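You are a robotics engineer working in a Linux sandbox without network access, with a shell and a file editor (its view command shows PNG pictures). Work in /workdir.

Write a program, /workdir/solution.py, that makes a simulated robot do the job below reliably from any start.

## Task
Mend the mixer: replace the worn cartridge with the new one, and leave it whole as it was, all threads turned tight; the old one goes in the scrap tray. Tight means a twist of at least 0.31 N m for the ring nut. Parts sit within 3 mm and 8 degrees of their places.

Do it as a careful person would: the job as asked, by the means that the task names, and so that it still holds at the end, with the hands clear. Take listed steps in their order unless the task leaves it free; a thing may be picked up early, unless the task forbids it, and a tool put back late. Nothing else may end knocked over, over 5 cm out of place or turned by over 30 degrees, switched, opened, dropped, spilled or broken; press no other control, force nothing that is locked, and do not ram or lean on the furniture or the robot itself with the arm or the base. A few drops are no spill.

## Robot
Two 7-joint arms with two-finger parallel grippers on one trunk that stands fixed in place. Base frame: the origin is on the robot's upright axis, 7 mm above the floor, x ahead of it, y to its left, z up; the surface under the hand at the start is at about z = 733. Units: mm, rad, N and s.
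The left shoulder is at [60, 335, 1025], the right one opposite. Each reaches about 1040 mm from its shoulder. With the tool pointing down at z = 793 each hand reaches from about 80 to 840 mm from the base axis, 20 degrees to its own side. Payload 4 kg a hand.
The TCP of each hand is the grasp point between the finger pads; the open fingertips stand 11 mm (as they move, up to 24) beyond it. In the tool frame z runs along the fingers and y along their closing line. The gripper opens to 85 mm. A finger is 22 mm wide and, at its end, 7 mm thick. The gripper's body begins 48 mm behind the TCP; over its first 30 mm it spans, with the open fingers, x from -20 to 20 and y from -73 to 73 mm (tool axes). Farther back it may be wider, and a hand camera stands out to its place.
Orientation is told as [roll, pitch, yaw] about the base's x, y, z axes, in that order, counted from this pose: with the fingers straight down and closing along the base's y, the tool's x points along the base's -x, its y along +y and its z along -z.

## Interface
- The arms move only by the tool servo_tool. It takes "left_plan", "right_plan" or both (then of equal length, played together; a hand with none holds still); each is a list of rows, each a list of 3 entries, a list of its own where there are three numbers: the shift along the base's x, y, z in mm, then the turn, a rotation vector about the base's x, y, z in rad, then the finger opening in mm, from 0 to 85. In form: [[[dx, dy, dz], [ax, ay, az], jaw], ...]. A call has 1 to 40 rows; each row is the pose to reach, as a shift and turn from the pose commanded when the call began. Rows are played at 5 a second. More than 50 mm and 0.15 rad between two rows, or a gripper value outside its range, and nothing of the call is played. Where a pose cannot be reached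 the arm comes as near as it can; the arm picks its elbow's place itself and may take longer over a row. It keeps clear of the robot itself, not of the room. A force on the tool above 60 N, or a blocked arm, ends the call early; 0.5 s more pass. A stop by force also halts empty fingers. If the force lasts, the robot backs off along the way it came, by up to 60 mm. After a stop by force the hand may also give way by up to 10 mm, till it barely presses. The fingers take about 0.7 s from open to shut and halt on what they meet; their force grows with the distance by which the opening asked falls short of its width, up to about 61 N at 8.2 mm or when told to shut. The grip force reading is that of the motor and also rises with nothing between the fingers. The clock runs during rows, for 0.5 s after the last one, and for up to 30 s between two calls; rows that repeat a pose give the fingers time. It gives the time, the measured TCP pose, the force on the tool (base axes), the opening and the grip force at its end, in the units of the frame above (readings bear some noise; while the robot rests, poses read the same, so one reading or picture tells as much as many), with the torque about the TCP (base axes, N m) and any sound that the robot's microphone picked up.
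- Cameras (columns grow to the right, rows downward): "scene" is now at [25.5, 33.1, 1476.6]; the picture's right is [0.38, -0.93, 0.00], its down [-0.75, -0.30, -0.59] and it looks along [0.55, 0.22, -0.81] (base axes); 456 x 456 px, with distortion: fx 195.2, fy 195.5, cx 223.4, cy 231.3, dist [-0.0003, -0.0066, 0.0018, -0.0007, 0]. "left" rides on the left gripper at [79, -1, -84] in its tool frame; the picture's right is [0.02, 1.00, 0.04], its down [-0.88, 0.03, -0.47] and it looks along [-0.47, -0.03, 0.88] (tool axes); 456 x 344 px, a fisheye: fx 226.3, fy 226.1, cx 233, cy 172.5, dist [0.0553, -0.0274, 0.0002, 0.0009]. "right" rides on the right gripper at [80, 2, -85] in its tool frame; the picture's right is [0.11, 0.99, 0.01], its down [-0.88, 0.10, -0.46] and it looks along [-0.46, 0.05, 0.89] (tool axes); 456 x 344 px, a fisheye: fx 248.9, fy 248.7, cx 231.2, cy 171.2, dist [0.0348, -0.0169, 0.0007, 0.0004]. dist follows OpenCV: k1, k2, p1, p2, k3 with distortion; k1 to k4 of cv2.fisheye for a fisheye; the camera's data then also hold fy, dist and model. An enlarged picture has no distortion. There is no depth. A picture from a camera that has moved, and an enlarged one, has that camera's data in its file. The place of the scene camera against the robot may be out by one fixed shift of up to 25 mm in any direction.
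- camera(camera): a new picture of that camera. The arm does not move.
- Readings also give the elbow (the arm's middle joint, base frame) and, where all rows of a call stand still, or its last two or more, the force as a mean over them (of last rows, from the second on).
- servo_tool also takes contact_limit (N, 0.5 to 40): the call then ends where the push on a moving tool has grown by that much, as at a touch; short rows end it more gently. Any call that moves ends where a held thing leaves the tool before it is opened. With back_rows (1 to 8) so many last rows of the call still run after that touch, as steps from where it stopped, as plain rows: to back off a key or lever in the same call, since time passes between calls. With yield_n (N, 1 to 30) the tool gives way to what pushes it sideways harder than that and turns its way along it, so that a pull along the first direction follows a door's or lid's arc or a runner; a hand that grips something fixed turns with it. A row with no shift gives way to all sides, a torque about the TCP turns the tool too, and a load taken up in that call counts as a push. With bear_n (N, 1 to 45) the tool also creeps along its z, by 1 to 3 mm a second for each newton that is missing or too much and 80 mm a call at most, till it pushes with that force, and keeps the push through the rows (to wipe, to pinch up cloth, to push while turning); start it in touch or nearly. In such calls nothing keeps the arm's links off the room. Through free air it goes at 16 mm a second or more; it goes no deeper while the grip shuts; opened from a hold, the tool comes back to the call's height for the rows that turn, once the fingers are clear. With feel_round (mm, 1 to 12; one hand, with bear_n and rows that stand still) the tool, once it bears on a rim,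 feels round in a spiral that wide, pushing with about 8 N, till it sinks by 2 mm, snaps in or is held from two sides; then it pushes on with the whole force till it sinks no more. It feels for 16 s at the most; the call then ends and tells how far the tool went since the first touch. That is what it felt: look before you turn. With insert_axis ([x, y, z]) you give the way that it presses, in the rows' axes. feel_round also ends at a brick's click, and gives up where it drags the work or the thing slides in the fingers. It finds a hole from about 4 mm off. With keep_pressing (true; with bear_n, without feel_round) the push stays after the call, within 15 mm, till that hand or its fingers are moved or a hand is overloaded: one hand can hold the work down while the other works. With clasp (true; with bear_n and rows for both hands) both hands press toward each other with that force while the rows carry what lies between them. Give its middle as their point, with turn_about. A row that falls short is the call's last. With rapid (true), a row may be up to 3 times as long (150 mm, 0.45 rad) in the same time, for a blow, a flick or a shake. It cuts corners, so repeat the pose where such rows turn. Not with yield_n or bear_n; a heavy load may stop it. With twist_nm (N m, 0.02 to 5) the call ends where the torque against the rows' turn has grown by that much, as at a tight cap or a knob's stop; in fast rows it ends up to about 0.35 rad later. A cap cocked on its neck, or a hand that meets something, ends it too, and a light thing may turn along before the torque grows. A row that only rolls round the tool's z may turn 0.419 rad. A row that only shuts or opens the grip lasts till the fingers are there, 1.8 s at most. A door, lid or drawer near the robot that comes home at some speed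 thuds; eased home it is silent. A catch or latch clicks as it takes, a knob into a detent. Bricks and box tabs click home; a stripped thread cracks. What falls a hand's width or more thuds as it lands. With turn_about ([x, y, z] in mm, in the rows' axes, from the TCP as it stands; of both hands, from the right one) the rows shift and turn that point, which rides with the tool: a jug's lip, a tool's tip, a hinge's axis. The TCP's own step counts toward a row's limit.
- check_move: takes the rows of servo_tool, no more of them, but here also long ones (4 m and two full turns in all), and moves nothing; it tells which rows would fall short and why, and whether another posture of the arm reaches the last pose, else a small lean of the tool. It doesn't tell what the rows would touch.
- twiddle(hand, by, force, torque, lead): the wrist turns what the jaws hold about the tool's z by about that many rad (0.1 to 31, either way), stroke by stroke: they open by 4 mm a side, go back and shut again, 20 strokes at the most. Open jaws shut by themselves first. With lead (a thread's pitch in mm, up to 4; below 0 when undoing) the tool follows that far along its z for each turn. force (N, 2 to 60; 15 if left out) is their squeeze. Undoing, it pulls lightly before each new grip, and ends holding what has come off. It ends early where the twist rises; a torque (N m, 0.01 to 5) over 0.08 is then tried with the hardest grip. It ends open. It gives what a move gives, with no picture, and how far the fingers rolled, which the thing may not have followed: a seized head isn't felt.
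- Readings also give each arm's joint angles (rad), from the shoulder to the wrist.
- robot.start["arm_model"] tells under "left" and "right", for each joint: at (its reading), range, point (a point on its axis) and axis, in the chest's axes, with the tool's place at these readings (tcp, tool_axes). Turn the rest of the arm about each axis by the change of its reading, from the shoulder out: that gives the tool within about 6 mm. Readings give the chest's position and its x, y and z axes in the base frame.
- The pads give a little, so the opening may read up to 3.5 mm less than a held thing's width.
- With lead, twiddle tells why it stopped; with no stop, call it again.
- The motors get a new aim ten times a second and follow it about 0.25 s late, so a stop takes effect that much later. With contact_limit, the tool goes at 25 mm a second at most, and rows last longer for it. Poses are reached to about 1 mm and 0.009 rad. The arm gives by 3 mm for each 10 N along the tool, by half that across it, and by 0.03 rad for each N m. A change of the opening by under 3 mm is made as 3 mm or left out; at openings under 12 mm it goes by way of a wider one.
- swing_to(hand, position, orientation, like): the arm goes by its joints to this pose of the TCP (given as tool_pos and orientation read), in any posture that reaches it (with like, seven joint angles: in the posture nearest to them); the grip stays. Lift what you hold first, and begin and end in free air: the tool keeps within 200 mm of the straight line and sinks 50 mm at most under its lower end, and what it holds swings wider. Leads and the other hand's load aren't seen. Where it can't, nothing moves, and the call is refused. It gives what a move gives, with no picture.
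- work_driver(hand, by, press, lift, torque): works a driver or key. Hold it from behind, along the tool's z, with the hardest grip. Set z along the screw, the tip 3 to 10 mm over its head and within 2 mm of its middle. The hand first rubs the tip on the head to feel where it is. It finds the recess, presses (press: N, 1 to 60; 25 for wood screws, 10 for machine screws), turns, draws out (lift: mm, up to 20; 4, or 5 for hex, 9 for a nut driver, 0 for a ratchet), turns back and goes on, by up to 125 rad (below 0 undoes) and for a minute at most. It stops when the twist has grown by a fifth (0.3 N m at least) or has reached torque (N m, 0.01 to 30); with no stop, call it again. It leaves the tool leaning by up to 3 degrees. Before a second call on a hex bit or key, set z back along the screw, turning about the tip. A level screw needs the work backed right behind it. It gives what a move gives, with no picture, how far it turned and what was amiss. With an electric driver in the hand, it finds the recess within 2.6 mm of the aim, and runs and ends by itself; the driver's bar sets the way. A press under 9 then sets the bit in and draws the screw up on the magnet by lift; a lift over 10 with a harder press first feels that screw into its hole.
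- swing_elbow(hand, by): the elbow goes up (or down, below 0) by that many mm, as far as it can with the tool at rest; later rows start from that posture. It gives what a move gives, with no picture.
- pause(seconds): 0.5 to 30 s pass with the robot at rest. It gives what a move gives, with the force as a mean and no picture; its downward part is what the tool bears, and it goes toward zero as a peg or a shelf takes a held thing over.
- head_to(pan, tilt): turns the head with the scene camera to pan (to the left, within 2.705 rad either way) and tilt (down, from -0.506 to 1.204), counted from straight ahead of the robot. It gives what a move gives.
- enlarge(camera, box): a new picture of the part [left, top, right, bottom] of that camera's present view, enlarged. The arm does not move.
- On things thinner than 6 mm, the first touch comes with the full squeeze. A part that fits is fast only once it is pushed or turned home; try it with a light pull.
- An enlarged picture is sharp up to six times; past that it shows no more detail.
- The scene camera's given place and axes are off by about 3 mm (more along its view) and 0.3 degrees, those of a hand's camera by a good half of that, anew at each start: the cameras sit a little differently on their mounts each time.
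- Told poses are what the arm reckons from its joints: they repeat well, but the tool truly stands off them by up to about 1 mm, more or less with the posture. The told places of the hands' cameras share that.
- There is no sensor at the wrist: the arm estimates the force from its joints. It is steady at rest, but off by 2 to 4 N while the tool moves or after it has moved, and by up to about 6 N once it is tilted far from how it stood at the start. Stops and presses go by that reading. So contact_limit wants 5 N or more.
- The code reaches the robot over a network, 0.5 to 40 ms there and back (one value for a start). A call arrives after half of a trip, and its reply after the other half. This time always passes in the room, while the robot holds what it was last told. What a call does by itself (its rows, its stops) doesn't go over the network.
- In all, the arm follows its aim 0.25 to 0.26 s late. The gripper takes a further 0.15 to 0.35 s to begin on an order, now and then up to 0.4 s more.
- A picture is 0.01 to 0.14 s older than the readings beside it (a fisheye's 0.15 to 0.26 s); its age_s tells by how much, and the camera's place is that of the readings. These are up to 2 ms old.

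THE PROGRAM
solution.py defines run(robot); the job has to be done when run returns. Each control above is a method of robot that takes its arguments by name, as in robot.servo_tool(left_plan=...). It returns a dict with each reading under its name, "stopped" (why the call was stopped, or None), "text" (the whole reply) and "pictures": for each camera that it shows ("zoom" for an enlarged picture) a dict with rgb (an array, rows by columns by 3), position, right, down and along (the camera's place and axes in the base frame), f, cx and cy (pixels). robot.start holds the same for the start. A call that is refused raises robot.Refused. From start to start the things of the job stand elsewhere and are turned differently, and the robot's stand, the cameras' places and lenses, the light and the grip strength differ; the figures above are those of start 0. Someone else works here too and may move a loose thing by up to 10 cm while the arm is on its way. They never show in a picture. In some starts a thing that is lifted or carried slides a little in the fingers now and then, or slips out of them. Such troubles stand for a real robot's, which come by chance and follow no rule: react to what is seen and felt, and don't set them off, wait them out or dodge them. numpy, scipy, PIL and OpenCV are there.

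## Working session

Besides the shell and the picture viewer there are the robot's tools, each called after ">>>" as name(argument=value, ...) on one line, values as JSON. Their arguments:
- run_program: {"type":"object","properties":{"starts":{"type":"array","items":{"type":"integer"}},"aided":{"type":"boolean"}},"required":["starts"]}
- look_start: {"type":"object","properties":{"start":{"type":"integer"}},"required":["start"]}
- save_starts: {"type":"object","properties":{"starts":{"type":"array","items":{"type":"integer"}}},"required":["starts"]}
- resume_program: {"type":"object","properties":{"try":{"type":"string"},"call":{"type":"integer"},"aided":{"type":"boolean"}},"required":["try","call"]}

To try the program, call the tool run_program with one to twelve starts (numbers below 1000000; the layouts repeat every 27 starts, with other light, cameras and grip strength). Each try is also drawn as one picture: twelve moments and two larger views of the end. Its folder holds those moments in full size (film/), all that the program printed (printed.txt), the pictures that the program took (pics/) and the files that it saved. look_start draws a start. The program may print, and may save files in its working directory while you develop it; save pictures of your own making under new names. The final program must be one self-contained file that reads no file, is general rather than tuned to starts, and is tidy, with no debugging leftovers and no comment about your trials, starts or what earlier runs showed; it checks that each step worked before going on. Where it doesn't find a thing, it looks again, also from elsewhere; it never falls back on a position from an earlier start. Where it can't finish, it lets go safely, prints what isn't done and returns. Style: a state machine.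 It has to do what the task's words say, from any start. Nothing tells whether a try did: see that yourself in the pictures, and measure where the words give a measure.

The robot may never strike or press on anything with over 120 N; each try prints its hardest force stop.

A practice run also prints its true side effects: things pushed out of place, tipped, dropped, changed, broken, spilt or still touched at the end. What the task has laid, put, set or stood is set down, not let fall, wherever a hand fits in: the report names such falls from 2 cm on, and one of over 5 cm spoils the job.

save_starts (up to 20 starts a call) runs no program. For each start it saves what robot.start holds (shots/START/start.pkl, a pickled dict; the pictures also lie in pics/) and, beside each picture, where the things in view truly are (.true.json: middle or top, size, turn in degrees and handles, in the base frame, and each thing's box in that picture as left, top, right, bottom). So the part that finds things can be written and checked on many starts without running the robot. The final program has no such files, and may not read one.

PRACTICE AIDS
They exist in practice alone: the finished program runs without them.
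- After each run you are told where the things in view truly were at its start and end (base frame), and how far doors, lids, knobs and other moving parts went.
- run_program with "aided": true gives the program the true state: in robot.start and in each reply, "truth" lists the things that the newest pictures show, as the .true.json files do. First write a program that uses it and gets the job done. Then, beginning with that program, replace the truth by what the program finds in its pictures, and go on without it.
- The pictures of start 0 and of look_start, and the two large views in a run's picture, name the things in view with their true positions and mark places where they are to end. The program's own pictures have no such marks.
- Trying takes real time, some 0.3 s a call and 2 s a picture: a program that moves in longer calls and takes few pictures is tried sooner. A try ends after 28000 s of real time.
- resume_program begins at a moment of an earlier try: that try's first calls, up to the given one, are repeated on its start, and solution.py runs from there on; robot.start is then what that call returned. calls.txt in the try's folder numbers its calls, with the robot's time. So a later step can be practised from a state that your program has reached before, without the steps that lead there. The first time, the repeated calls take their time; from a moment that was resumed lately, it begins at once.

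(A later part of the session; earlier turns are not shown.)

```bash
cd /workdir; cat dev/src/a_base.py dev/src/e_arm.py
```

```text
"""Replace the worn cartridge of a mixer tap.

A state machine takes off the lever, stop ring, dome and ring nut, puts the worn cartridge
in the scrap tray, fits the new one and builds the mixer up again. Things are located by
fitting their shapes to the edges in the hand cameras' pictures, and every step is checked
by sight or by feel. Units are mm, rad, N and N m; a pose is a 4 x 4 matrix.
"""
import math
from collections import deque
from contextlib import suppress
from dataclasses import dataclass, replace
from enum import Enum, auto
from functools import cached_property, lru_cache
from itertools import combinations, islice
from operator import itemgetter

import cv2
import numpy as np
from scipy import ndimage
from scipy.spatial.transform import Rotation

UP = np.array([0.0, 0.0, 1.0])
TURNS = np.arange(-11, 13) * math.pi / 12
first = itemgetter(0)


class Setback(Exception):
    """A step did not work; it is worth looking again and retrying."""


# ---------------------------------------------------------------- poses

def frame(axes=np.eye(3), origin=(0, 0, 0)):
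    pose = np.eye(4)
    pose[:3, :3], pose[:3, 3] = axes, origin
    return pose


def shift(x=0.0, y=0.0, z=0.0):
    return frame(origin=(x, y, z))


def turn(x=0.0, y=0.0, z=0.0):
    return frame(Rotation.from_rotvec([x, y, z]).as_matrix())


def inv(pose):
    return np.linalg.inv(pose)


def apply(pose, points):
    return np.asarray(points, float) @ pose[:3, :3].T + pose[:3, 3]


def norm(vectors):
    return np.linalg.norm(vectors, axis=-1)


def unit(vectors):
    return vectors / (norm(vectors)[..., None] + 1e-12)


def wrap(angle):
    return (angle + math.pi) % math.tau - math.pi


def turn_between(a, b):
    """Rotation vector, in base axes, that takes pose a's axes to pose b's."""
    return Rotation.from_matrix(b[:3, :3] @ a[:3, :3].T).as_rotvec()


def between(a, b, share):
    """The pose that share of the straight way from a to b."""
    axes = (turn(*turn_between(a, b) * share) @ a)[:3, :3]
    return frame(axes, a[:3, 3] + (b[:3, 3] - a[:3, 3]) * share)


def apart(a, b):
    """Distance and angle between two poses."""
    return norm(a[:3, 3] - b[:3, 3]), norm(turn_between(a, b))


def close(a, b, distance, angle):
    return norm(a[:3, 3] - b[:3, 3]) < distance and norm(turn_between(a, b)) < angle


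def heading(pose):
    """How far a pose is turned about the vertical, judged by its y axis."""
    return math.atan2(-pose[0, 1], pose[1, 1])


def upright(position, yaw=0.0):
    return shift(*position) @ turn(z=yaw)


def turn_about(centre, angle):
    """The motion that turns things about the vertical through the centre."""
    return upright(centre, angle) @ shift(*-centre)


def tilt(pose):
    return math.acos(np.clip(pose[2, 2], -1, 1))


def tool_pose(position, yaw=0.0, lean=0.0):
    """Fingers down; at yaw 0 the camera is on the robot's side, and lean points them away."""
    return upright(position, yaw) @ turn(y=math.pi - lean)


def hanging(tool):
    """The tool pose, tilted the shortest way until the fingers point down."""
    axis = unit(np.cross(UP, tool[:3, 2]))
    return frame((turn(*axis * (math.pi - tilt(tool))) @ tool)[:3, :3], tool[:3, 3])


def grid(*axes):
    return np.stack(np.meshgrid(*axes, indexing="ij"), -1).reshape(-1, len(axes))


def around(reach, step):
    return np.arange(-round(reach / step), round(reach / step) + 1) * step


def circle(radius, z, count):
    angle = (np.arange(count) + 0.5) * math.tau / count
    return np.stack([radius * np.cos(angle), radius * np.sin(angle), np.full(count, z)], -1)


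class Arm:
    """One arm with its gripper and camera."""

    WRIST = 309.5                   # from the TCP back to the wrist
    UPPER_ARM, FOREARM = 421.0, 314.0
    REACH = 728.0                   # from the shoulder to the wrist
    WEIGHTS = 19.7, 17.5, 12.4      # of the arm, as if at its elbow, wrist and TCP
    LARGE, SMALL = 36000.0, 8500.0  # torque of the motors at the shoulder and wrist, in N mm
    SPIN = 2.45                     # of the hand, either way from where its camera faces outward
    TOUCH = 6.0

    def __init__(self, robot, side):
        self.robot, self.side = robot, side
        self.outward = 1 if side == "left" else -1
        self.shoulder = np.array([60.0, 330.0 * self.outward, 1025.0])
        self.jaw = 85.0
        self.idle_twists = deque(maxlen=12)
        self.heard = ""
        self.read(robot.start)
        self.aim = self.pose
        self.lens = View(robot.start["pictures"][side])
        self.mount = inv(self.pose) @ self.lens.pose
        self.correction = np.eye(4)
        self.table_colours = []     # in the enlarged pictures, which have a cast of their own
        self.resting = False
        self.refused = []           # goals that the arm turned out not to reach

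    def read(self, reply):
        axes = Rotation.from_euler("xyz", reply[f"{self.side}_orientation"]).as_matrix()
        self.pose = frame(axes, reply[f"{self.side}_tool_pos"]) @ turn(y=math.pi)
        self.joints = reply[f"{self.side}_joint angles"]
        self.elbow = reply[f"{self.side}_elbow"]
        self.gap = min(reply[f"{self.side}_finger_gap"], 85.0)
        self.force = reply[f"{self.side}_wrist_force"]
        self.heard += str(reply.get("heard", ""))
        twist = reply[f"{self.side}_torque"][2]
        if self.jaw > 0:
            self.idle_twists.append(twist)
        self.twist = twist - np.mean(self.idle_twists)

    # where the hand can be

    def pose_at(self, joints):
        model = self.robot.start["arm_model"][self.side]
        pose = shift(*self.robot.start["chest position"])
        for point, axis, at, angle in zip(model["point"], model["axis"], model["at"], joints):
            pose = pose @ shift(*point) @ turn(*np.multiply(axis, angle - at)) @ inv(shift(*point))
        return pose @ frame(np.transpose(model["tool_axes"]), model["tcp"])

    @property
    def elbow_inward(self):
        return self.joints[2]

    @property
    def contorted(self):
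        return (self.elbow_inward > 0.9 or abs(self.joints[4]) > 1.7 or self.joints[5] < 0.1
                or abs(self.spin(self.pose)) > self.SPIN + 0.1)

    def to_wrist(self, pose):
        return pose[:3, 3] - self.WRIST * pose[:3, 2] - self.shoulder

    def bearing(self, pose):
        x, y, _ = self.to_wrist(pose)
        return math.atan2(y, x)

    def spin(self, pose):
        return wrap(heading(pose) - self.bearing(pose) - math.pi)

    def reaches(self, pose):
        wrist = self.to_wrist(pose)
        return (norm(wrist) <= self.REACH and norm(wrist[:2]) > 280
                and abs(self.spin(pose)) <= self.SPIN
                and not any(close(pose, goal, 30, 0.2) for goal in self.refused))

    def strength(self, pose, side):
        """The hardest upward pull with the elbow to the left (1) or right (-1), and its height."""
        wrist, hand = self.to_wrist(pose), self.WRIST * pose[:3, 2]
        along = (norm(wrist) + (self.UPPER_ARM**2 - self.FOREARM**2) / norm(wrist)) / 2
        left, swivel = unit(np.cross(UP, wrist)), np.linspace(0, 1.4 * side, 15)[:, None]
        out = np.sin(swivel) * left + np.cos(swivel) * np.cross(unit(wrist), left)
        elbows = along * unit(wrist) + math.sqrt(max(self.UPPER_ARM**2 - along**2, 0)) * out
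        links = np.array(np.broadcast_arrays(elbows, wrist - elbows, hand))
        pulls = np.inf
        for torque, link, axes in (
                (self.LARGE, 0, np.cross(UP, elbows)), (self.LARGE, 0, elbows),
                (self.SMALL, 2, links[1]), (self.SMALL, 2, np.cross(links[1], hand))):
            levers = np.abs((links[link:].cumsum(0) * np.cross(UP, unit(axes))).sum(-1))
            pulls = np.minimum(pulls, (torque - self.WEIGHTS[link:] @ levers) / (levers[-1] + 1))
        return pulls.max(), self.shoulder[2] + elbows[pulls.argmax(), 2]

    def drawn_in(self, pose):
        """The pose, moved level toward the shoulder as far as the arm's length demands."""
        x, y, z = self.to_wrist(pose)
        share = min(math.sqrt(max(self.REACH**2 - z**2, 0)) / math.hypot(x, y) - 1, 0)
        return shift(x * share, y * share) @ pose

    def route(self, goal, height):
        """Corners of the way up to that height, across, and down to the goal."""
        start, end = (self.drawn_in(shift(z=height - pose[2, 3]) @ pose)
                      for pose in (self.aim, goal))
        swing = self.spin(end) + self.bearing(end) - self.spin(start) - self.bearing(start)
        halfway = tool_pose((start[:3, 3] + end[:3, 3]) / 2, heading(start) + swing / 2)
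        return [start] + [self.drawn_in(halfway)] * (abs(swing) > 2.6) + [end, goal]

    # moving

    def row(self, pose):
        return [(pose[:3, 3] - self.aim[:3, 3]).tolist(), turn_between(self.aim, pose).tolist(),
                float(self.jaw)]

    def servo(self, rows, goal, **options):
        """Plays the rows, which end at the goal. Returns why they stopped early, or None."""
        reply = self.robot.servo_tool(**{f"{self.side}_plan": rows}, **options)
        self.read(reply)
        stopped = reply["stopped"] or next((key for key in reply if "out of reach" in key), None)
        self.aim = self.pose if stopped else goal
        return stopped

    def slide(self, goal, step, **options):
        """Goes straight to the goal at an even pace, for moves in touch with something."""
        distance, angle = apart(self.aim, goal)
        count = min(math.ceil(max(distance / step, angle / 0.1, 1)), 40)
        rows = [self.row(between(self.aim, goal, (k + 1) / count)) for k in range(count)]
        return self.servo(rows, goal, **options)

    def move(self, goal):
        """Goes straight to the goal through free air, easing in and out."""
        distance, angle = apart(self.aim, goal)
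        count = min(math.ceil(max(distance / 26, math.sqrt(distance) / 2, angle / 0.095, 1)), 39)
        shares = np.minimum(np.arange(1, count + 2) / count, 1)
        rows = [self.row(between(self.aim, goal, s * s * (3 - 2 * s))) for s in shares]
        stopped = self.servo(rows, goal)
        distance, angle = apart(self.pose, goal)
        # The commanded pose is not told; it is the mean about which the measured ones scatter.
        self.aim = between(self.aim, self.pose, 0.5 if distance < 1.5 else 1)
        if stopped or distance > 8 or angle > 0.08:
            raise Setback(stopped or "the hand fell short of its goal")

    def can_follow(self, corners):
        rows = [self.row(between(a, b, share)) for a, b in zip([self.aim, *corners], corners)
                for share in np.linspace(0.2, 1, 5)]
        for before, row in zip(rows, rows[1:]):
            if norm(np.subtract(row[1], before[1])) > math.pi:      # past half a turn
                row[1] = (row[1] - math.tau * unit(np.array(row[1]))).tolist()
        return "fall short" not in self.robot.check_move(**{f"{self.side}_plan": rows})["text"]

    def revolve(self, centre, angle, rise=0.0, step=0.14, rest=0, **options):
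        """Turns the hand about the vertical through the centre."""
        count = math.ceil(abs(angle) / step)
        shares = np.minimum(np.arange(1, count + rest + 1) / count, 1).tolist()
        rows = [[[0, 0, rise * s], [0, 0, angle * s], float(self.jaw)] for s in shares]
        goal = shift(z=rise) @ turn_about(centre, angle) @ self.aim
        return self.servo(rows, goal, turn_about=(centre - self.aim[:3, 3]).tolist(), **options)

    def set_jaw(self, opening):
        self.jaw = min(opening, 85.0)
        self.servo([self.row(self.aim)] * 2, self.aim)

    def nudge(self, rise, attitude):
        """One step up or down under load, giving way sideways and keeping to this attitude."""
        x, y, _ = self.force
        axes = (turn(*0.7 * turn_between(self.pose, attitude)) @ self.aim)[:3, :3]
        goal = frame(axes, self.aim[:3, 3] + (0.2 * x, 0.2 * y, rise))
        return self.servo([self.row(between(self.aim, goal, s)) for s in (0.5, 1, 1)], goal)

    def pull_up(self, start, rise, patience=0):
        """Pulls ever harder, then steadily for so many seconds. True if it rose that far."""
        height = start[2, 3] + rise
        while self.pose[2, 3] < height:
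            taut = self.aim[2, 3] - self.pose[2, 3] > 29
            if taut and patience > 0:
                self.read(self.robot.pause(seconds=5))
                patience -= 5
            elif taut or self.nudge(3, start):
                break
        risen = self.pose[2, 3] >= height
        self.slide(frame(start[:3, :3], self.pose[:3, 3]), 8)
        return risen

    def pull_hard(self, start, rise, patience):
        """Pulls up with the elbow where the least falls on the motors."""
        side = np.cross(self.to_wrist(start), self.elbow - self.shoulder)[2]
        swing = self.strength(start, np.sign(side))[1] - self.elbow[2]
        self.swing_elbow(swing)
        risen = self.pull_up(start, rise, patience)
        self.swing_elbow(-swing)
        return risen

    def swing_elbow(self, by):
        if abs(by) > 10:
            self.read(self.robot.swing_elbow(hand=self.side, by=float(by)))

    def bear_down(self, attitude, force, floor):
        """Pushes down step by step up to that force, that height or a snap."""
        for _ in range(30):
            lack = force - self.force[2]
            home = lack < 0 or self.pose[2, 3] < floor or "snap" in self.heard
            if home or self.nudge(-min(5, 1 + 0.6 * lack), attitude):
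                break
        self.slide(frame(attitude[:3, :3], self.pose[:3, 3]), 8)

    def swing(self, joints):
        goal = self.pose_at(joints) @ turn(y=math.pi)
        angles = Rotation.from_matrix(goal[:3, :3]).as_euler("xyz")
        self.read(self.robot.swing_to(hand=self.side, position=goal[:3, 3].tolist(),
                                      orientation=angles.tolist(), like=joints.tolist()))
        self.aim = self.pose

    def rest(self):
        """Swings to the arm's own side with the elbow up, in as few stages as it can."""
        posture = [-0.5, 0.3, 0, 1.38, 0, 1.46, math.copysign(1.7, self.joints[6])]
        for stages in (1, 3, 7):
            with suppress(self.robot.Refused):
                for joints in np.linspace(self.joints, posture, stages + 1)[1:]:
                    self.swing(joints)
                self.resting = True
                return
        raise Setback(f"the {self.side} arm finds no way to its side")

    # looking

    def screens(self):
        return [Body(gripper_shape(round(self.gap)), self.pose)]

    def view(self):
        picture = self.robot.camera(camera=self.side)["pictures"][self.side]
        return View(picture, self.correction, self.screens())

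    def zoom(self, point, radius):
        camera = self.pose @ self.mount @ self.correction
        half = int(np.clip(self.lens.focal[0] * radius / norm(point - camera[:3, 3]), 38, 170))
        x, y = np.clip(self.lens.project(point, camera), half, self.lens.size - half).astype(int)
        reply = self.robot.enlarge(
            camera=self.side, box=[int(x - half), int(y - half), int(x + half), int(y + half)])
        view = View(reply["pictures"]["zoom"], self.correction, self.screens())
        self.table_colours.append(view.table)
        view.table = np.median(self.table_colours, 0)
        return view

    def calibrate(self):
        """Corrects the camera's given place by where it sees the open finger pads."""
        views = [self.zoom(apply(self.pose, (3, y, -6)), 27) for y in (-44, 44)]
        for view in views:
            view.screens = []
        self.table_colours.clear()
        camera = views[0].pose
        fit = Fit(views, [Body(pad_shape(85), self.pose)], frame(self.pose[:3, :3], camera[:3, 3]),
                  [3, 3, 3, 0.003, 0.003, 0.003], moves(around(6, 1), around(5, 1), around(7, 1)))
        if fit.support > 0.5:
            self.correction = self.correction @ inv(camera) @ inv(fit.motion) @ camera
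```

```bash
cd /workdir; cat dev/src/d_things.py dev/src/f_bench.py
```

```text
# ---------------------------------------------------------------- the things

# Each shape stands on z = 0 with its round piece first; keys point along x, spout and handle
# against it. The true size differs by some percent and is measured.
MIXER = [
    Lathe((0, 3.3), (28.8, 3.3), (28.8, 10.4), (25.7, 10.4), (25.7, 94.6), (25.1, 95.2),
          (20, 95.2), (20, 103.8), (19.1, 104.7), (18.2, 104.7), (17.3, 103.8), (17.3, 71.2),
          (0, 71.2)),
    box((-59, 59), (-47.4, 47.4), (0, 3.2)),
    bar((-119.7, -20), (-17.1, 17.1), (50, 71), 6)]
CARTRIDGE = [
    Lathe((0, 0), (15.4, 0), (16.7, 1.3), (16.7, 33.9), (16.1, 34.5), (11.45, 34.5),
          (11.45, 45.9), (10.45, 46.9), (8.6, 46.9), (8.6, 53.6), (7.6, 54.6), (0, 54.6)),
    box((-4.35, 4.35), (-4.35, 4.35), (54.6, 70.4)),
    box((15, 19.4), (-2.5, 2.5), (1.9, 32.6))]
NUT = [Lathe((20.05, 1), (21, 0), (22.25, 0), (22.8, 1), (22.15, 14.2), (12.25, 14.2),
             (12.25, 9.8), (20.05, 9.8))]
DOME = [Lathe((24.15, 0), (25.75, 0), (25.75, 16.3), (22.9, 20.8), (15.2, 20.8), (15.2, 16.3),
              (24.15, 15.5))]
RING = [Lathe((9.9, 0), (13.9, 0), (13.9, 8.25), (9.9, 8.25), (9, 7.3), (9, 0.9), (9.9, 0))]
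LEVER = [
    Lathe((23, 0), (25.7, 0), (25.7, 27.3), (22.95, 30.6), (0, 30.6), (0, 20), (23, 20)),
    bar((-86.7, -22), (-11.3, 11.3), (23.4, 29.1), 1.7),
    Spot(-13.3, 3.8, 30.6, 2.4), Spot(-13.3, -3.8, 30.6, 2.4)]


def tray_shape(length, width, height=30, wall=7):
    x, y = length / 2, width / 2
    return [box((-x, x), (-y, y), (0, 4)),
            box((-x, wall - x), (-y, y), (0, height)), box((x - wall, x), (-y, y), (0, height)),
            box((-x, x), (-y, wall - y), (0, height)), box((-x, x), (y - wall, y), (0, height))]


def is_black(red, green, blue):
    return np.maximum(red, green) < 0.42


def is_red(red, green, blue):
    return (red > 1.45 * green) & (red > 1.5 * blue) & (red > 0.3)


def is_brass(red, green, blue):
    return (green > 1.6 * blue) & (red < 1.8 * green)


def is_blue(red, green, blue):
    return (blue > 1.8 * red) & (blue > 1.3 * green) & (blue > 0.4)


def is_tan(red, green, blue):
    warm = (1.15 * blue < red) & (red < np.minimum(2 * blue, 1.4 * green))
    return warm & (abs(green - 0.55) < 0.3)


FALLEN = 0.8                        # the tilt beyond which a part no longer counts as standing


class Place(Enum):
    MIXER = "on the mixer"
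    TABLE = "on the table"
    TRAY = "in the scrap tray"
    HAND = "in the hand"
    UNKNOWN = "not found"


@dataclass(eq=False)
class Part:
    name: str
    shape: list
    colour: object
    seat: float                     # height of its underside on the mixer
    hold: float                     # height over its underside at which it is gripped
    waist: float                    # its width there
    foot: float                     # height over its underside at which it is gripped if fallen
    lift: float                     # the rise that takes it clear of the mixer
    snug: float                     # the last stretch to its seat, over which it may resist
    tug: float                      # the pull that may be needed to get it off
    push: float = 12.0              # the push with which it is put on
    sag: float = 0.0                # its tilt on the mixer
    place: Place = Place.MIXER
    pose: object = None

    @property
    def keyed(self):
        return len(self.shape) > 1

    @property
    def radius(self):
        return self.shape[0].section[:, 0].max()

    @property
    def middle(self):
        return self.shape[0].section[:, 1].max() / 2

    @property
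    def fallen(self):
        return self.pose is not None and tilt(self.pose) > FALLEN

    @property
    def width(self):
        return 2 * self.radius if self.fallen else self.waist


# ---------------------------------------------------------------- the hand

PAD_CORNER = 4.8


def fingertip(gap):
    """How far the fingertips stand beyond the TCP at this opening."""
    return math.sqrt(57.15**2 - (gap / 2 - 5.3)**2) - 32.2


def pad_shape(gap):
    tip, face = fingertip(gap), gap / 2 + 0.27
    corner = [(tip - PAD_CORNER * (1 - math.sin(a)), PAD_CORNER * (1 - math.cos(a)) - 11)
              for a in np.linspace(0, math.pi / 2, 5)]
    side = [(tip - 37.5, -11), *corner]
    outline = side + [(z, -x) for z, x in reversed(side)]
    return [Prism(outline, *sorted([sign * (face + inner), sign * (face + outer)]), 1, False)
            for sign in (-1, 1) for inner, outer in ((0, 1.57), (1.57, 6.62))]


@lru_cache(maxsize=None)
def gripper_shape(gap):
    tip, face = fingertip(gap), gap / 2
    shape = [box((-20, 20), (-45, 45), (-105, -48))]
    for sign in (-1, 1):
        for half, across, along in (
                (11, (face, face + 7), (tip - 38, tip)),
                (11, (face + 7, face + 14), (tip - 43, tip - 7)),
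                (20, (face, face + 31), (-60, tip - 41)),
                (20, (20, 65 + gap / 8), (-98, -55))):
            shape.append(box((-half, half), sorted(sign * np.array(across)), along))
    return shape


@lru_cache(maxsize=None)
def hand_skin(gap):
    """Points on the gripper, wrist and camera, in the tool's frame."""
    rest = [Lathe((0, -200), (46, -200), (46, -150), (40, -100), (0, -100)),
            box((-53, -30), (-15, 15), (-127, -85)), box((66, 101), (-14, 14), (-121, -80)),
            box((35, 80), (-46, 46), (-175, -140))]
    return Body(gripper_shape(gap) + rest, np.eye(4)).skin()[::2]


# ---------------------------------------------------------------- what is seen on the table

class Bench:
    """What is known of the table and the things on it, and how pictures add to that."""

    CELL = 5
    LOW, HIGH = np.array([200, -1100]), np.array([1200, 1100])
    FAIR_FIT, GOOD_FIT = 0.3, 0.4

    def __init__(self):
        self.lever = Part("lever", LEVER, is_black, seat=120.3, hold=8, waist=51.4, foot=8,
                          lift=40, snug=14, tug=3, sag=0.049)
        self.ring = Part("stop ring", RING, is_red, seat=118.3, hold=6, waist=27.8, foot=2,
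                         lift=40, snug=6.5, tug=3)
        self.dome = Part("dome cover", DOME, is_black, seat=95.4, hold=7.5, waist=51.6, foot=7.5,
                         lift=55, snug=7, tug=19)
        self.nut = Part("ring nut", NUT, is_brass, seat=97.6, hold=6, waist=45.6, foot=6,
                        lift=53, snug=7, tug=5)
        self.worn = Part("worn cartridge", CARTRIDGE, is_tan, seat=71.2, hold=41.5, waist=22.9,
                         foot=15, lift=46, snug=26, tug=26, push=50)
        self.new = replace(self.worn, name="new cartridge", colour=is_blue, place=Place.UNKNOWN)
        self.parts = [self.lever, self.ring, self.dome, self.nut, self.worn, self.new]
        self.mixer = self.tray = None
        self.ruled_out = []         # places where a lost part only seemed to be
        self.size, self.level = 1.0, 733.0
        xs, ys = (np.arange(low, high, self.CELL) for low, high in zip(self.LOW, self.HIGH))
        self.cells = grid(xs, ys, [0]).reshape(len(xs), len(ys), 3)
        self.bare = np.zeros(self.cells.shape[:2])          # distance to the bare table's border
        self.back = np.full(self.cells.shape[:2], np.inf)   # distance to what stands behind

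    def body(self, part, pose=None):
        return Body(part.shape, part.pose if pose is None else pose, self.size)

    def centre(self, part):
        return apply(part.pose, part.middle * self.size * UP)

    def footing(self, part):
        """The point under a loose part's middle: on the table, or on what it is perched on."""
        lowest = self.body(part).pieces()[0].skin()[:, 2].min()
        perched = lowest > self.level + 50 and self.at_mixer(part.pose, 150)
        return np.append(self.centre(part)[:2], lowest if perched else self.level)

    def stance(self, part):
        """The held part's pose when put down with its middle over the origin."""
        pose = part.pose if part.fallen else upright((0, 0, 0), heading(part.pose))
        x, y, _ = apply(pose, part.middle * self.size * UP)
        return shift(-x, -y, -self.body(part, pose).skin()[:, 2].min()) @ pose

    def seat(self, part):
        return self.mixer @ shift(z=part.seat * self.size)

    def seated(self, part):
        up = shift(z=part.middle)
        return self.body(part, self.seat(part) @ up @ turn(y=-part.sag) @ inv(up))

    def stack(self, but=None):
        """The mixer and the parts that are on it."""
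        if self.mixer is None:
            return []
        return [Body(MIXER, self.mixer, self.size)] + [
            self.seated(p) for p in self.parts if p.place is Place.MIXER and p is not but]

    def spout(self):
        return self.stack()[0].pieces()[-1]

    def loose(self, but=None):
        return [self.tray] * (self.tray is not None) + [
            self.body(p) for p in self.parts
            if p.place in (Place.TABLE, Place.TRAY) and p is not but]

    def held(self):
        return [self.body(p) for p in self.parts if p.place is Place.HAND]

    def at_mixer(self, pose, reach=20):
        return norm(pose[:2, 3] - self.mixer[:2, 3]) < reach

    def in_tray(self, part):
        floor = self.tray.pieces()[0]
        return floor.distance(np.append(self.centre(part)[:2], self.tray.pose[2, 3] + 2)) < -1

    def at(self, chart, points):
        index = np.rint((points[..., :2] - self.LOW) / self.CELL).astype(int)
        return chart[tuple(np.clip(index, 0, np.array(chart.shape) - 1).T)]

    def room(self, points, bodies):
        """Distance from each point to these bodies and to whatever leans at the table's back."""
        height = points[:, 2] - self.level
        back = self.at(self.back, points - np.outer(height, [0.25, 0, 0]))
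        return np.min([np.maximum(back, height - 310), *(b.distance(points) for b in bodies)], 0)

    # the survey

    def chart(self, views):
        """Maps the bare table, and what stands behind it, from wide views."""
        cells = self.cells + self.level * UP
        bare = np.any([view.sample(view.bare, cells) for view in views], 0)
        known = np.any([b.distance(cells) < 20 for b in self.stack() + self.loose()], 0)
        bulk = ndimage.distance_transform_edt(~(bare | known)) * self.CELL > 40
        bulk &= np.logical_or.accumulate(bare)
        self.bare = ndimage.distance_transform_edt(bare | known) * self.CELL
        self.back = ndimage.distance_transform_edt(~bulk) * self.CELL - 40

    def find_mixer(self, views):
        """Looks for a slim dark column and fits the mixer's shape there."""
        spots = grid(np.arange(350, 950, 6), np.arange(-800, 800, 6), [self.level])
        score = np.zeros(len(spots))
        for view in views:
            dark = is_black(*view.tones) & ~view.cover()
            aside = unit(np.cross(UP, spots - view.eye))
            for height, offset in grid(np.arange(20, 150, 25), [-45, -15, 0, 15, 45]):
                hits = view.sample(dark, spots + offset * aside + height * UP)
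                score += hits * (1 if abs(offset) < 25 else -0.8)
        for _ in range(3):
            spot = spots[np.argmax(score)]
            score[norm(spots - spot) < 50] = 0
            self.mixer = shift(*spot)
            column = [body.pieces()[0] for body in self.stack()]
            fit = Fit(views, column, self.mixer, [5, 5, 8, 0, 0, 0],
                      moves(around(16, 4), around(12, 4), around(16, 4)), 8)
            self.mixer = best_turn(views, Body(MIXER, fit.motion @ self.mixer), tolerance=6)
            fit = Fit(views, self.stack(), self.mixer, [5, 5, 8, 0, 0, 0.1], catch=8)
            self.mixer = fit.motion @ self.mixer
            if fit.support > 0.25:
                self.level = self.mixer[2, 3]
                return True
        self.mixer = None
        return False

    def patches(self, view, colour, height, area, but=(), amid=0.15):
        """Patches of a colour and at least that area, laid at this height.

        They are ranked by the share of table round them, which must be over amid.
        """
        hiding = [*(body if colour is is_black else body.pieces()[0] for body in self.stack()),
                  *(self.body(p) for p in self.parts if p.place in (Place.TABLE, Place.HAND)), *but]
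        label, count = ndimage.label(ndimage.binary_opening(
            colour(*view.tones) & ~view.cover(hiding)))
        ground = view.bare | view.cover(self.stack() + self.loose() + hiding)
        found = []
        for patch in (label == k + 1 for k in range(count)):
            points = view.on_level(np.argwhere(patch)[:, ::-1], self.level + height)
            if np.sum(view.pixels_per_mm(points)**-2) > area:
                away = ndimage.distance_transform_edt(~patch)
                found.append((ground[(away > 5) & (away < 18)].mean(), points))
        return [points for share, points in sorted(found, key=first)[::-1] if share > amid]

    def find_tray(self, view, amid):
        """Takes a red patch of its size amid the table for the tray. True if it is all in view."""
        for patch in self.patches(view, is_red, 25, 1500, amid=amid):
            centre, sides, angle = cv2.minAreaRect(patch[:, :2].astype(np.float32))
            if 45 < min(sides) and max(sides) < 200:
                pose = upright((*centre, self.level), math.radians(angle))
                self.tray = Body(tray_shape(*sides), pose)
                return min(sides) > 95 and max(sides) > 128
        return False

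    def footings(self, part, view):
        """Points on which the part may rest: under patches of its colour, or on the mixer."""
        but = [Body(self.tray.shape, self.tray.pose, 1.05)] if part.colour is is_red else []
        height, area = min(part.middle, 17), part.radius**2 / 2
        for patch in self.patches(view, part.colour, height, area, but)[:5]:
            if np.ptp(patch, axis=0).max() < 150:
                yield np.append(np.median(patch[:, :2], 0), self.level)
        if self.at_mixer(view.pose, 200):
            perches = [(0, 0, max(part.seat, 103)), (-55, 0, 71), (-95, 0, 71)]
            yield from apply(self.mixer, self.size * np.array(perches))

    def find_part(self, part, arm, wide):
        """Looks closely wherever this wide view suggests that the part may be."""
        for footing in filter(self.is_open, self.footings(part, wide)):
            view = arm.zoom(footing + 12 * UP, 70)
            support = self.see_stance(part, [view], footing)
            clutter = 0.2 * (footing[2] > self.level) + max(0.7 - self.exposure(part, view), 0)
            if support > self.FAIR_FIT + clutter and self.is_open(self.footing(part)):
                part.place = Place.TABLE
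                return True
        return False

    def is_open(self, footing):
        return self.at(self.back, footing) > 0 and all(
            norm(footing - other) > 20 for other in self.ruled_out)

    # close looks

    def exposure(self, part, view):
        """The share of a loose part that the mixer does not hide."""
        return in_sight(self.body(part).skin(), view.eye, self.stack()).mean()

    def see_stance(self, part, views, footing):
        """Fits the part resting near this point, any way up. Returns how well it fits."""
        def guess(tip, yaw):
            height = max(part.middle * abs(math.cos(tip)), part.radius * math.sin(tip))
            pivot = shift(*footing + (height * self.size + 5 * abs(math.sin(2 * tip))) * UP)
            stance = turn(z=yaw) @ turn(y=tip) @ shift(z=-part.middle * self.size)
            outline = Outline(views[:1], [core.moved(pivot @ stance)], pivot)
            support, move = outline.best_move(3, wide)
            return support, pivot @ move, stance

        def attempt(pivot, stance):
            supports = []
            for view, play, search in zip(views, (1, 0.2), (near, sightwise(views[0], pivot, 6))):
                fit = Fit([view], [core.moved(pivot @ stance)], pivot,
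                          np.repeat([5 * play**0.5, 0.15 * play], 3), search, 2.5, others)
                pivot = fit.motion @ pivot
                supports.append(fit.support)
            pose = pivot @ stance
            return np.mean(supports) - self.doubt(part, pose, views[-1]), pose

        core, others = self.body(part, np.eye(4)).pieces()[0], self.stack() + self.loose(but=part)
        wide, near = moves(around(28, 2), around(28, 2)), moves(around(4, 1), around(4, 1))
        tips = np.arange(5 if part is self.ring else 9) * math.pi / 8   # the ring has no top side
        guesses = [guess(tip, yaw) for tip in tips for yaw
                   in np.linspace(0, math.tau, round(1 + 19 * math.sin(tip)), endpoint=False)]
        likeliest = [guesses[0], guesses[-1], *sorted(guesses[1:-1], key=first)[-8:]]
        support, pose = max((attempt(pivot, stance) for _, pivot, stance in likeliest), key=first)
        part.pose = best_turn(views[-1:], self.body(part, pose), others) if part.keyed else pose
        return support

    def doubt(self, part, pose, view):
        """What speaks against this pose: being askew, inside something or short of its colour."""
        skin = self.body(part, pose).pieces()[0].skin()
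        sunk = np.mean(self.room(skin, self.stack() + self.loose(but=part)) < -1)
        coloured = view.sample(part.colour(*view.tones), 0.9 * skin + 0.1 * skin.mean(0)).mean()
        return 0.05 * abs(math.sin(2 * tilt(pose))) + 0.5 * sunk + max(0.3 - 1.5 * coloured, 0)

    def see_part(self, part, view, reach):
        """Fits a loose part near where it is thought to be. True if it is there."""
        others = self.stack() + self.loose(but=part)
        body, pivot = self.body(part), shift(*self.centre(part))
        if self.exposure(part, view) < 0.4:
            return True             # under the spout, the earlier look has to do
        tipped = tilt(body.pose) > 0.05
        fit = Fit([view], body.pieces()[:1], pivot, np.repeat([3, 0.08 * tipped], 3),
                  moves(around(reach, 1.2), around(reach, 1.2)), 2, others)
        body = body.moved(fit.motion)
        if part.keyed:
            body.pose = best_turn([view], body, others)
            fit = Fit([view], [body], fit.motion @ pivot, [1, 1, 1, 0, 0, 0.05], others=others)
            body = body.moved(fit.motion)
        if fit.support > self.GOOD_FIT:
            part.pose = body.pose
        return fit.support > self.GOOD_FIT

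    def see_held(self, part, view, tool):
        """Fits the part in the fingers, where it may have slid or tilted. True if it is there."""
        def attempt(roll, search):
            pose = pivot @ turn(x=roll)
            body = self.body(part).moved(pose @ inv(pivot))
            fit = Fit([view], [body], pose, [2, 0.5, 2, 0.01, 0.05, 0.08 * part.keyed], search, 2)
            return fit.support, fit.motion @ body.pose

        axis, closing = part.pose[:3, 2], tool[:3, 1]
        across, skew = unit(np.cross(closing, axis)), math.asin(closing @ axis)
        pivot = frame(np.column_stack([across, np.cross(axis, across), axis]),
                      apply(part.pose, (part.foot if part.fallen else part.hold) * UP))
        near = moves(around(3, 1), around(1, 1), around(3, 1), around(0.06, 0.06),
                     around(0.05 * part.keyed, 0.05))
        far = moves(around(9, 1.5), [0], around(12, 1.5), around(0.42, 0.06))
        rolls = np.linspace(skew, 0, 1 + int(abs(skew) / 0.06))     # the pads may square it
        support, pose = likelier(*(max((attempt(roll, search) for roll in rolls), key=first)
                                   for search in (near, far)))
        if support > self.GOOD_FIT:
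            part.pose = pose
        return support > self.GOOD_FIT

    def see_mixer(self, view, but=None, reach=3):
        """Fits the mixer, leaving out a part that may not be in its seat."""
        others = self.held() + ([self.seated(but)] if but else [])
        top = shift(z=110 * self.size)
        pivot = self.mixer @ top
        fit = Fit([view], self.stack(but), pivot, [2, 2, 3, 0.004, 0.004, 0.02],
                  sightwise(view, pivot, reach), 2, others)
        if fit.support < self.FAIR_FIT:
            raise Setback("the mixer is not seen where it should be")
        seen = fit.motion @ pivot
        self.mixer = upright(seen[:3, 3], heading(seen)) @ inv(top)

    def see_mounted(self, part, view, least=GOOD_FIT):
        """Fits the part on the mixer, at any height over its seat. True if it is there."""
        def attempt(heights):
            search = moves(around(1, 1), around(1, 1), heights, yaw=around(0.15 * part.keyed, 0.03))
            fit = Fit([view], [body], body.pose @ shift(z=part.hold),
                      [0.5, 0.5, 0.7, 0.02, 0.02, 0.05 * part.keyed], search,
                      others=self.stack(but=part))
            return fit.support, fit.motion @ body.pose

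        self.see_mixer(view, but=part)
        body = self.seated(part)
        support, pose = likelier(attempt(around(1, 1)), attempt(np.arange(2, part.lift - 8)))
        if support > least:
            part.pose = pose
        return support > least

    def see_seated(self, part, view):
        """True if the part is home, judged more strictly across the line of sight than along."""
        if not self.see_mounted(part, view):
            return False
        seated = self.seated(part).pose
        aside = np.cross(part.pose[:3, 3] - seated[:3, 3], unit(seated[:3, 3] - view.eye))
        return norm(aside) < 1.6 and close(part.pose, seated, 3.5, 0.12)

    def measure_mixer(self, views):
        """Finds the size at which close views from two sides put the mixer in the same place."""
        rays = []
        for view in views:
            self.see_mixer(view, reach=15)
            self.mixer = best_turn([view], self.stack()[0], self.stack()[1:], 1.5)
            self.see_mixer(view)
            rays.append(apply(self.mixer, 135 * self.size * UP) - view.eye)
        spread = rays[0] - rays[1]
        growth = (views[1].eye - views[0].eye) @ spread / (spread @ spread)
        if abs(self.size * growth - 1) > 0.12:
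            raise Setback("two views of the mixer disagree")
        self.size *= growth
        tops = [view.eye + growth * ray for view, ray in zip(views, rays)]
        self.mixer[:3, 3] = np.mean(tops, 0) - 135 * self.size * UP
        self.level = self.mixer[2, 3]
```

```bash
cd /workdir; cat dev/src/g_plan.py; cat dev/debug.py; cat dev/drop.py; cat build.sh
```

```text
# ---------------------------------------------------------------- choosing grips, places and ways

def cheapest(options, surcharge):
    """Of (cost, *choice) options the one whose cost plus surcharge(*choice) is least.

    Returns that sum and the choice, or infinity and None.
    """
    best = math.inf, None
    for cost, *choice in sorted(options, key=first):
        if cost >= best[0]:
            break
        best = min(best, (cost + surcharge(*choice), choice), key=first)
    return best


def covers_top(grip):
    """True if this grip leaves no room for another hand at the part's top."""
    return grip[2, 2] < -0.1


class Planner:
    """Picks tool poses that an arm reaches and that keep the hand clear of other things.

    A grip is the pose of the tool in the frame of the part that it holds.
    """

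    PLAY = 16                       # by which the open fingers are wider than a part
    RELAY = 6.0                     # cost of putting a part down on the way and taking it anew

    def __init__(self, bench, arms):
        self.bench, self.arms = bench, arms
        self.tried = []             # tool poses of earlier picks, so that a retry differs

    @property
    def worker(self):
        """The arm that works at the mixer."""
        return self.nearest(self.bench.mixer[:3, 3])

    def nearest(self, point):
        return min(self.arms, key=lambda arm: norm(arm.shoulder - point))

    def opening(self, part):
        return round(part.width * self.bench.size + self.PLAY)

    def backed(self, tool, rise):
        """The tool pose drawn back that high: straight up at the mixer, else along the fingers."""
        if self.bench.at_mixer(tool):
            return shift(z=rise) @ tool
        return tool @ shift(z=rise / min(tool[2, 2], -0.5))

    def strain(self, arm, part, pose, grip):
        """How awkward it is to take the part from this pose, or put it there, with this grip."""
        bench, tool, hand = self.bench, pose @ grip, hand_skin(self.opening(part))
        hover = self.backed(tool, part.lift)
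        if not (arm.reaches(tool) and arm.reaches(hover)):
            return math.inf
        if apply(tool, hand[hand[:, 2] < -18])[:, 2].min() < bench.level + 6:
            return math.inf
        load = bench.body(part, inv(grip)).skin()[::4]
        way = [tool, between(tool, hover, 0.5), hover, shift(z=30) @ hover]
        points = np.concatenate([apply(step, hand) for step in way]
                                + [apply(step, load) for step in way[2:]])
        points[:, 2] = np.maximum(points[:, 2], bench.level + 9)    # low floors do not count
        fixed = [bench.spout()] if bench.at_mixer(pose, 2) else bench.stack()
        room = bench.room(points, fixed + bench.loose(but=part)).min()
        if room < 3:
            return math.inf
        return 15 / min(room, 25) - 0.6 + 2 * max(abs(arm.spin(tool)) - 2.15, 0)

    def grip(self, part, pose, yaw, lean=0.0, roll=0.0):
        """The grip with the ends of the pads on the part, from above with these angles."""
        fallen = tilt(pose) > FALLEN
        height, width = (part.foot, 2 * part.radius) if fallen else (part.hold, part.waist)
        point = upright(apply(pose, height * self.bench.size * UP), yaw) @ turn(x=roll)
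        rise = (11 - PAD_CORNER) * abs(math.sin(lean)) + 22 * abs(roll)
        rise -= 0.4 * part.radius * math.sin(tilt(pose)) * fallen       # well round a lying part
        depth = fingertip(width * self.bench.size) - PAD_CORNER
        return inv(pose) @ point @ tool_pose(rise * UP, 0, lean) @ shift(z=-depth)

    def grips(self, part, pose):
        """(cost, grip) of the ways to hold the part there; cheapest is upright, facing the key."""
        fallen = tilt(pose) > FALLEN
        facing = heading(pose) if abs(pose[2, 2]) > 0.98 else math.atan2(pose[1, 2], pose[0, 2])
        skew = 0.3 if fallen and part.shape is CARTRIDGE else 0.14      # that the pads put right
        for twist, lean, roll in grid(TURNS, around(1.05, 0.15), around(0.3 * fallen, 0.15)):
            grip = self.grip(part, pose, facing + math.pi + twist, lean, roll)
            lengthwise, crosswise, axial = np.abs(grip[:3, 1])
            on_handle = part.shape is LEVER and (crosswise if fallen else lengthwise) > 0.55
            if axial < skew and not on_handle:
                relay = self.RELAY * (fallen and covers_top(grip))
                yield 0.4 * abs(twist) + 8 * (abs(lean) + axial) + 12 * abs(roll) + relay, grip

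    def goals(self, part, place):
        """(cost, pose) of the ways in which the part may end up in that place."""
        if place is Place.TRAY:
            floor, stance = apply(self.bench.tray.pose, 4 * UP), self.bench.stance(part)
            return [(0.05 * abs(angle), upright(floor, angle) @ stance) for angle in TURNS]
        return [(2 * abs(angle), self.bench.seat(part) @ turn(z=angle))
                for angle in ([0] if part.keyed else TURNS)]

    def delivery(self, arm, grip, part, place):
        """Cost and [pose of the part] of putting it in that place with this arm and grip."""
        key_hidden = part.keyed and abs(wrap(heading(grip) - math.pi)) > 0.9
        if place is Place.MIXER and (arm is not self.worker or key_hidden or part.fallen):
            return math.inf, None
        return cheapest(self.goals(part, place), lambda pose: self.strain(arm, part, pose, grip))

    def handling(self, part, place, tug=0):
        """The best arm and grip for the part in that place, and for pulling on it that hard."""
        def surcharge(arm, grip):
            weakness = max(tug - arm.strength(pose @ grip, arm.outward)[0], 0)
            return self.strain(arm, part, pose, grip) + weakness

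        pose = min(self.goals(part, place), key=first)[1]
        options = [(cost + (arm is not self.worker), arm, grip) for cost, grip
                   in self.grips(part, pose) for arm in self.arms
                   if arm is self.worker or place is not Place.MIXER]
        _, choice = cheapest(options, surcharge)
        if choice is None:
            raise Setback(f"no hand reaches the place of the {part.name} {place.value}")
        return choice

    def pick(self, part, place):
        """The best arm and grip for taking the part from the table toward that place."""
        def surcharge(arm, grip):
            strain = self.strain(arm, part, part.pose, grip)
            if strain == math.inf:
                return strain
            tool = part.pose @ grip
            elsewhere = not close(arm.aim, self.backed(tool, part.lift), 8, 0.2)
            repeats = sum(close(tool, earlier, 8, 0.1) for earlier in self.tried)
            onward, _ = self.delivery(arm, grip, part, place)
            return strain + elsewhere + 1.5 * repeats + min(onward, self.RELAY)

        _, choice = cheapest([(cost + arm.resting, arm, grip) for cost, grip
                              in self.grips(part, part.pose) for arm in self.arms], surcharge)
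        if choice is None:
            raise Setback(f"no hand gets at the {part.name}")
        return choice

    def parking(self, arm, grip, part, place):
        """A free pose on the table from which the held part can later go on to that place."""
        def surcharge(spot, angle):
            pose = upright(spot, angle) @ stance
            if not all(user.reaches(pose @ hold) for user, hold in users):
                return math.inf
            points = apply(pose, skin)
            if bench.at(bench.bare, points).min() < 20 or bench.room(points, others).min() < 35:
                return math.inf
            return 3 * sum(self.strain(user, part, pose, hold) for user, hold in users)

        bench, stance = self.bench, self.bench.stance(part)
        anew = arm, inv(stance) @ hanging(stance @ grip)
        users = [(arm, grip), anew if part.fallen else self.handling(part, place)]
        others, skin = bench.stack() + bench.loose(), bench.body(part, np.eye(4)).skin()
        spots = bench.cells[::4, ::4].reshape(-1, 3) + bench.level * UP
        spots = spots[(bench.at(bench.bare, spots) > 45) & (bench.room(spots, others) > 60)]
        costs = norm(spots[:, :2] - part.pose[:2, 3]) / 150
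        for user, _ in users:
            costs += np.maximum(np.abs(norm(spots[:, :2] - user.shoulder[:2]) - 510) - 100, 0) / 40
        costs += np.maximum(130 - bench.at(bench.back, spots), 0) / 50
        _, choice = cheapest([(cost + 0.5 * abs(angle), spot, angle) for cost, spot
                              in zip(costs, spots) for angle in TURNS[1::2]], surcharge)
        if choice is None:
            raise Setback(f"there is no free place for the {part.name}")
        return upright(*choice) @ stance

    def lowest_clear(self, tools):
        """How far these tool poses have to be raised to be clear of everything."""
        points = np.concatenate([apply(tool, hand_skin(85)) for tool in tools])
        others = self.bench.stack() + self.bench.loose()
        rise = 0
        while self.bench.room(points + rise * UP, others).min() < 20:
            rise += 20
        return rise

    def meeting(self, giver, held, part):
        """The part's pose at a hand-over, its top toward the other hand, and that hand's grip."""
        tool = (shift(460, 0, self.bench.level + 150) @ turn(x=giver.outward * math.pi / 2)
                @ tool_pose((0, 0, 0), math.pi))
        grips = [self.grip(part, np.eye(4), heading(held) + side * math.pi / 2)
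                 for side in (-1, 1)]
        grip = max(grips, key=lambda grip: (tool @ inv(grip) @ held @ giver.mount)[2, 3])
        rise = self.lowest_clear([hand @ shift(z=-back) for hand in (tool, tool @ inv(grip) @ held)
                                  for back in range(0, 400, 50)])
        return shift(z=rise) @ tool @ inv(grip), grip

    def viewpoints(self, arm, point, height, aside):
        """Two clear tool poses, that high over the point and aside, that see it from two sides."""
        def option(spin):
            tool = arm.drawn_in(tool_pose(above, outward + spin) @ shift(x=aside))
            while rise := self.lowest_clear([tool]):
                tool = arm.drawn_in(shift(z=rise) @ tool)
            eye = (tool @ arm.mount)[:3, 3]
            return spin, in_sight(point + circle(15, 0, 12), eye, self.bench.stack()).mean(), tool

        def merit(pair):
            (spin_a, seen_a, _), (spin_b, seen_b, _) = pair
            return 3 * (seen_a + seen_b) - abs(spin_a + 1.4) / 3 - abs(spin_b - 1.4) / 3

        above = point + height * UP
        outward = arm.bearing(tool_pose(above)) + math.pi
        pairs = combinations(map(option, around(2.1, 0.7)), 2)
        return [tool for _, _, tool in max(pairs, key=merit)]

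    def stroke(self, arm, direction):
        """How far the hand at the nut can turn that way."""
        nut, angle = self.bench.nut, 0.0
        grip = inv(self.bench.seat(nut)) @ arm.aim
        while abs(angle) < 2.7:
            pose = self.bench.seat(nut) @ turn(z=angle + 0.2 * direction)
            if self.strain(arm, nut, pose, grip) > 1.5 or arm.spin(pose @ grip) * direction > 1.9:
                break
            angle += 0.2 * direction
        return angle

    def route(self, arm, goal):
        """The lowest way to the goal on which the hand and its load pass over everything."""
        load = [apply(inv(arm.pose), body.skin()[::3]) for body in self.bench.held() if not arm.jaw]
        skin = np.concatenate([hand_skin(round(max(arm.gap, arm.jaw))), *load])
        others = self.bench.stack() + self.bench.loose()
        for height in max(arm.aim[2, 3], goal[2, 3]) + np.arange(0, 400, 12):
            corners = arm.route(goal, height)
            poses = [between(a, b, share) for a, b in zip(corners, corners[1:-1])
                     for share in np.linspace(0, 1, 2 + int(np.dot(apart(a, b), [0.06, 6])))]
            points = np.concatenate([apply(pose, skin) for pose in poses])
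            if self.bench.room(points, others).min() > 18:
                return corners
        raise Setback("there is no clear way")




# ======== development only ========
import builtins, pickle, time, traceback, sys
np.set_printoptions(precision=2, suppress=True, linewidth=200)
def log(*a):
    with open('log.txt', 'a') as f: builtins.print(*a, file=f)
def print(*a):
    log('PRINT', *a)
    m = str(a[0])[:90]
    if m.startswith('Not done'):
        if 'nd' in SEEN: return
        SEEN['nd'] = 1
    if 'mended' in m or m.startswith('Not done'): builtins.print('mended' if 'mended' in m else m[:50])
    SEEN[m] = 1
SEEN = {}
class Spy:
    def __init__(s, robot): s._r = robot; s.start = robot.start; s.Refused = robot.Refused; s.n = 0; s.t = 0
    def __getattr__(s, name):
        def call(**kw):
            s.n += 1
            r = getattr(s._r, name)(**kw)
            side = kw.get('hand') or ('left' if 'left_plan' in kw else 'right')
            if name in ('servo_tool', 'swing_to', 'swing_elbow', 'pause'):
                s.t = r['time_s']
                plan = kw.get(side + '_plan')
                opts = {k: v for k, v in kw.items() if k in ('contact_limit', 'twist_nm', 'bear_n', 'feel_round')}
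                extra = {k: str(v)[:90] for k, v in r.items() if not k.startswith(('left_', 'right_', 'chest', 'head', 'stopped')) and 'joints allow' not in k and k not in ('text', 'pictures', 'truth', 'time_s')}
                f = lambda v, n=1: ' '.join(f'{x:.{n}f}' for x in v)
                log(f' #{s.n} {name[:5]} {side[0]} t{s.t}', f'{len(plan)}x[{f(plan[-1][0])}|{f(plan[-1][1], 2)}|{plan[-1][2]:.0f}]' if plan else '', opts or '', '->', f(r[side + '_tool_pos']), '|', f(r[side + '_orientation'], 3), 'F', f(r[side + '_wrist_force']), 'Tz', r[side + '_torque'][2], 'gap', r[side + '_finger_gap'], 'q', f(r[side + '_joint angles']), ('STOP ' + r['stopped'][:60]) if r['stopped'] else '', extra or '')
            elif name == 'check_move':
                if 'short' in r['text']: log(f' #{s.n} check', r['text'])
            else: log(f' #{s.n}', name)
            for x in r.get('truth') or []:
                if 'centre' in x:
                    key = (x['centre'], x['yaw'], x['tilt'], x['foot_top_z'])
                    if SEEN.get(x['name']) != key: SEEN[x['name']] = key; log('      T', x['name'], *key)
            return r
        return call
VIEWS = []
_view = View.__init__
def _vinit(s, picture, *a, **k):
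    _view(s, picture, *a, **k); s.n = SPY.n
View.__init__ = _vinit
_fit = Fit.__init__
def _finit(s, views, bodies, pivot, spread, search=None, catch=1.5, others=()):
    t = time.process_time(); _fit(s, views, bodies, pivot, spread, search, catch, others)
    if sys._getframe(1).f_code.co_name in ('attempt', '<genexpr>'): return
    who = sys._getframe(1).f_code.co_name; d = inv(pivot) @ s.motion @ pivot
    log(f'    fit {who} sup {s.support:.2f} d', d[:3, 3], 'deg', np.degrees(turn_between(np.eye(4), d)), 'at', (s.motion @ bodies[0].pose)[:3, 3], f'yaw {math.degrees(heading(s.motion @ bodies[0].pose)):.1f} cpu {time.process_time() - t:.1f}')
    v = views[-1]
    if not hasattr(v, 'im'): v.im = (255 * (v.rgb[..., ::-1] / 255) ** 0.7).astype(np.uint8).copy()
    for _, P, n, sc in Outline([v], [b.moved(s.motion) for b in bodies], np.eye(4), others).samples:
        uv = v.project(P); way, w = v.match(uv, n)
        for p, d in zip(uv, norm(way)):
            cv2.circle(v.im, tuple(np.rint(p * 8).astype(int).tolist()), 8, (0, 255, 0) if d < max(1.5, 0.35 * sc) else (0, 0, 255), -1, cv2.LINE_AA, 3)
    v.k = getattr(v, 'k', 0) + 1
    cv2.putText(v.im, f'{v.n} {who} {s.support:.2f}', (3, 14 + 14 * v.k), 0, 0.45, (255, 0, 255), 1)
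    cv2.imwrite(f'fit_{v.n:03d}.jpg', v.im)
Fit.__init__ = _finit
_stance = Bench.see_stance
def _see_stance(s, part, views, footing):
    r = _stance(s, part, views, footing); log(f'    stance {len(views)} sup {r:.2f} footing', footing.round(), 'centre', s.centre(part).round(), f'tilt {math.degrees(tilt(part.pose)):.0f}'); return r
Bench.see_stance = _see_stance
_likelier = likelier
def likelier(a, b):
    log(f'    likelier {sys._getframe(1).f_code.co_name} {a[0]:.2f} {b[0]:.2f}'); return _likelier(a, b)
_see_load = Repair.see_load
def _sl(s, view):
    r = _see_load(s, view); d = inv(s.first_grip) @ s.grip; log('    slid' if r else '    UNSEEN', d[:3, 3].round(1), np.degrees(turn_between(np.eye(4), d)).round()); return r
Repair.see_load = _sl
def _wrap(name):
    f = getattr(Repair, name)
    def g(s):
        log(f'== {name} {s.part.name if s.errands else ""} call {SPY.n} t {SPY.t} cpu {time.process_time():.0f} size {s.bench.size:.4f} level {s.bench.level:.1f}')
        if name == 'measure':
            b = s.bench; pickle.dump((b.bare, b.back), open('chart.pkl', 'wb'))
            im = np.zeros(b.bare.shape + (3,), np.uint8); im[b.bare > 0] = 200; im[b.back < 0, 2] = 255
            im[np.min([x.distance(b.cells + (b.level + 2) * UP) for x in b.stack() + b.loose()], 0) < 2] = (0, 150, 0)
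            cv2.imwrite('chart.png', im[::-1, ::-1][:, 60:-60])
        return f(s)
    setattr(Repair, name, g)
for _s in State:
    if _s is not State.END: _wrap(_s.name.lower())
def run(robot):
    global SPY
    SPY = Spy(robot); t = time.time()
    try: Repair(SPY).run()
    except Exception: log(traceback.format_exc()); builtins.print(traceback.format_exc()[-500:])
    log('real', time.time() - t, 'cpu', time.process_time())

# ==== dev only: let parts fall on purpose, to practise the recovery ====
import random
DROPPED = {}
def _drop_wrap(name):
    f = getattr(Repair, name)
    def g(s):
        rng = DROPPED.setdefault('rng', random.Random(int(s.bench.level * 1e4) + SEED))
        part, arm = s.part, s.arm
        if part.name not in DROPPED and part.name.split()[-1] in WHICH:
            DROPPED[part.name] = 1
            if name == 'park': goal = shift(z=25) @ s.planner.parking(arm, s.grip, part, s.home) @ s.grip
            else: goal = shift(z=part.lift) @ s.destination() @ s.grip
            c = s.planner.route(arm, goal)
            a, b = c[0], c[1]
            arm.move(a)
            if name == 'fit':
                for x in c[1:-2]: arm.move(x)
                a, b = c[-2], c[-3]
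            d = rng.uniform(*DIST)
            p = between(a, b, min(d / max(apart(a, b)[0], 1), 1))
            arm.move(p); log('DROP', part.name, round(d))
            arm.set_jaw(85); arm.set_jaw(85); log('DROPPED', part.name); arm.move(shift(z=30) @ arm.aim); arm.jaw = 0; arm.gap = 0
            s.feel_load()
        return f(s)
    setattr(Repair, name, g)
for _n in ('park', 'scrap', 'fit'): _drop_wrap(_n)
_give_up, _init = Repair.give_up, Repair.__init__
def _g(s):
    _give_up(s); log('PRINT Setback in LOST: LOST'); s.part.place = Place.UNKNOWN
    if s.errands[0][0] is not s.bench.new and s.bench.at_mixer(shift(*SEEN[s.part.name.replace('lever', 'mixer lever')][0]), 30): return State.WITHDRAW
    return s.errand_done()
def _n(s, r): _init(s, r); del s.errands[6:]; s.SETBACKS = 8
Repair.give_up, Repair.__init__ = _g, _n
#!/bin/bash
cd /workdir; cat dev/src/*.py > solution.py; [ "$1" = final ] || cat dev/debug.py >> solution.py; python -m py_compile solution.py; wc -l solution.py
```

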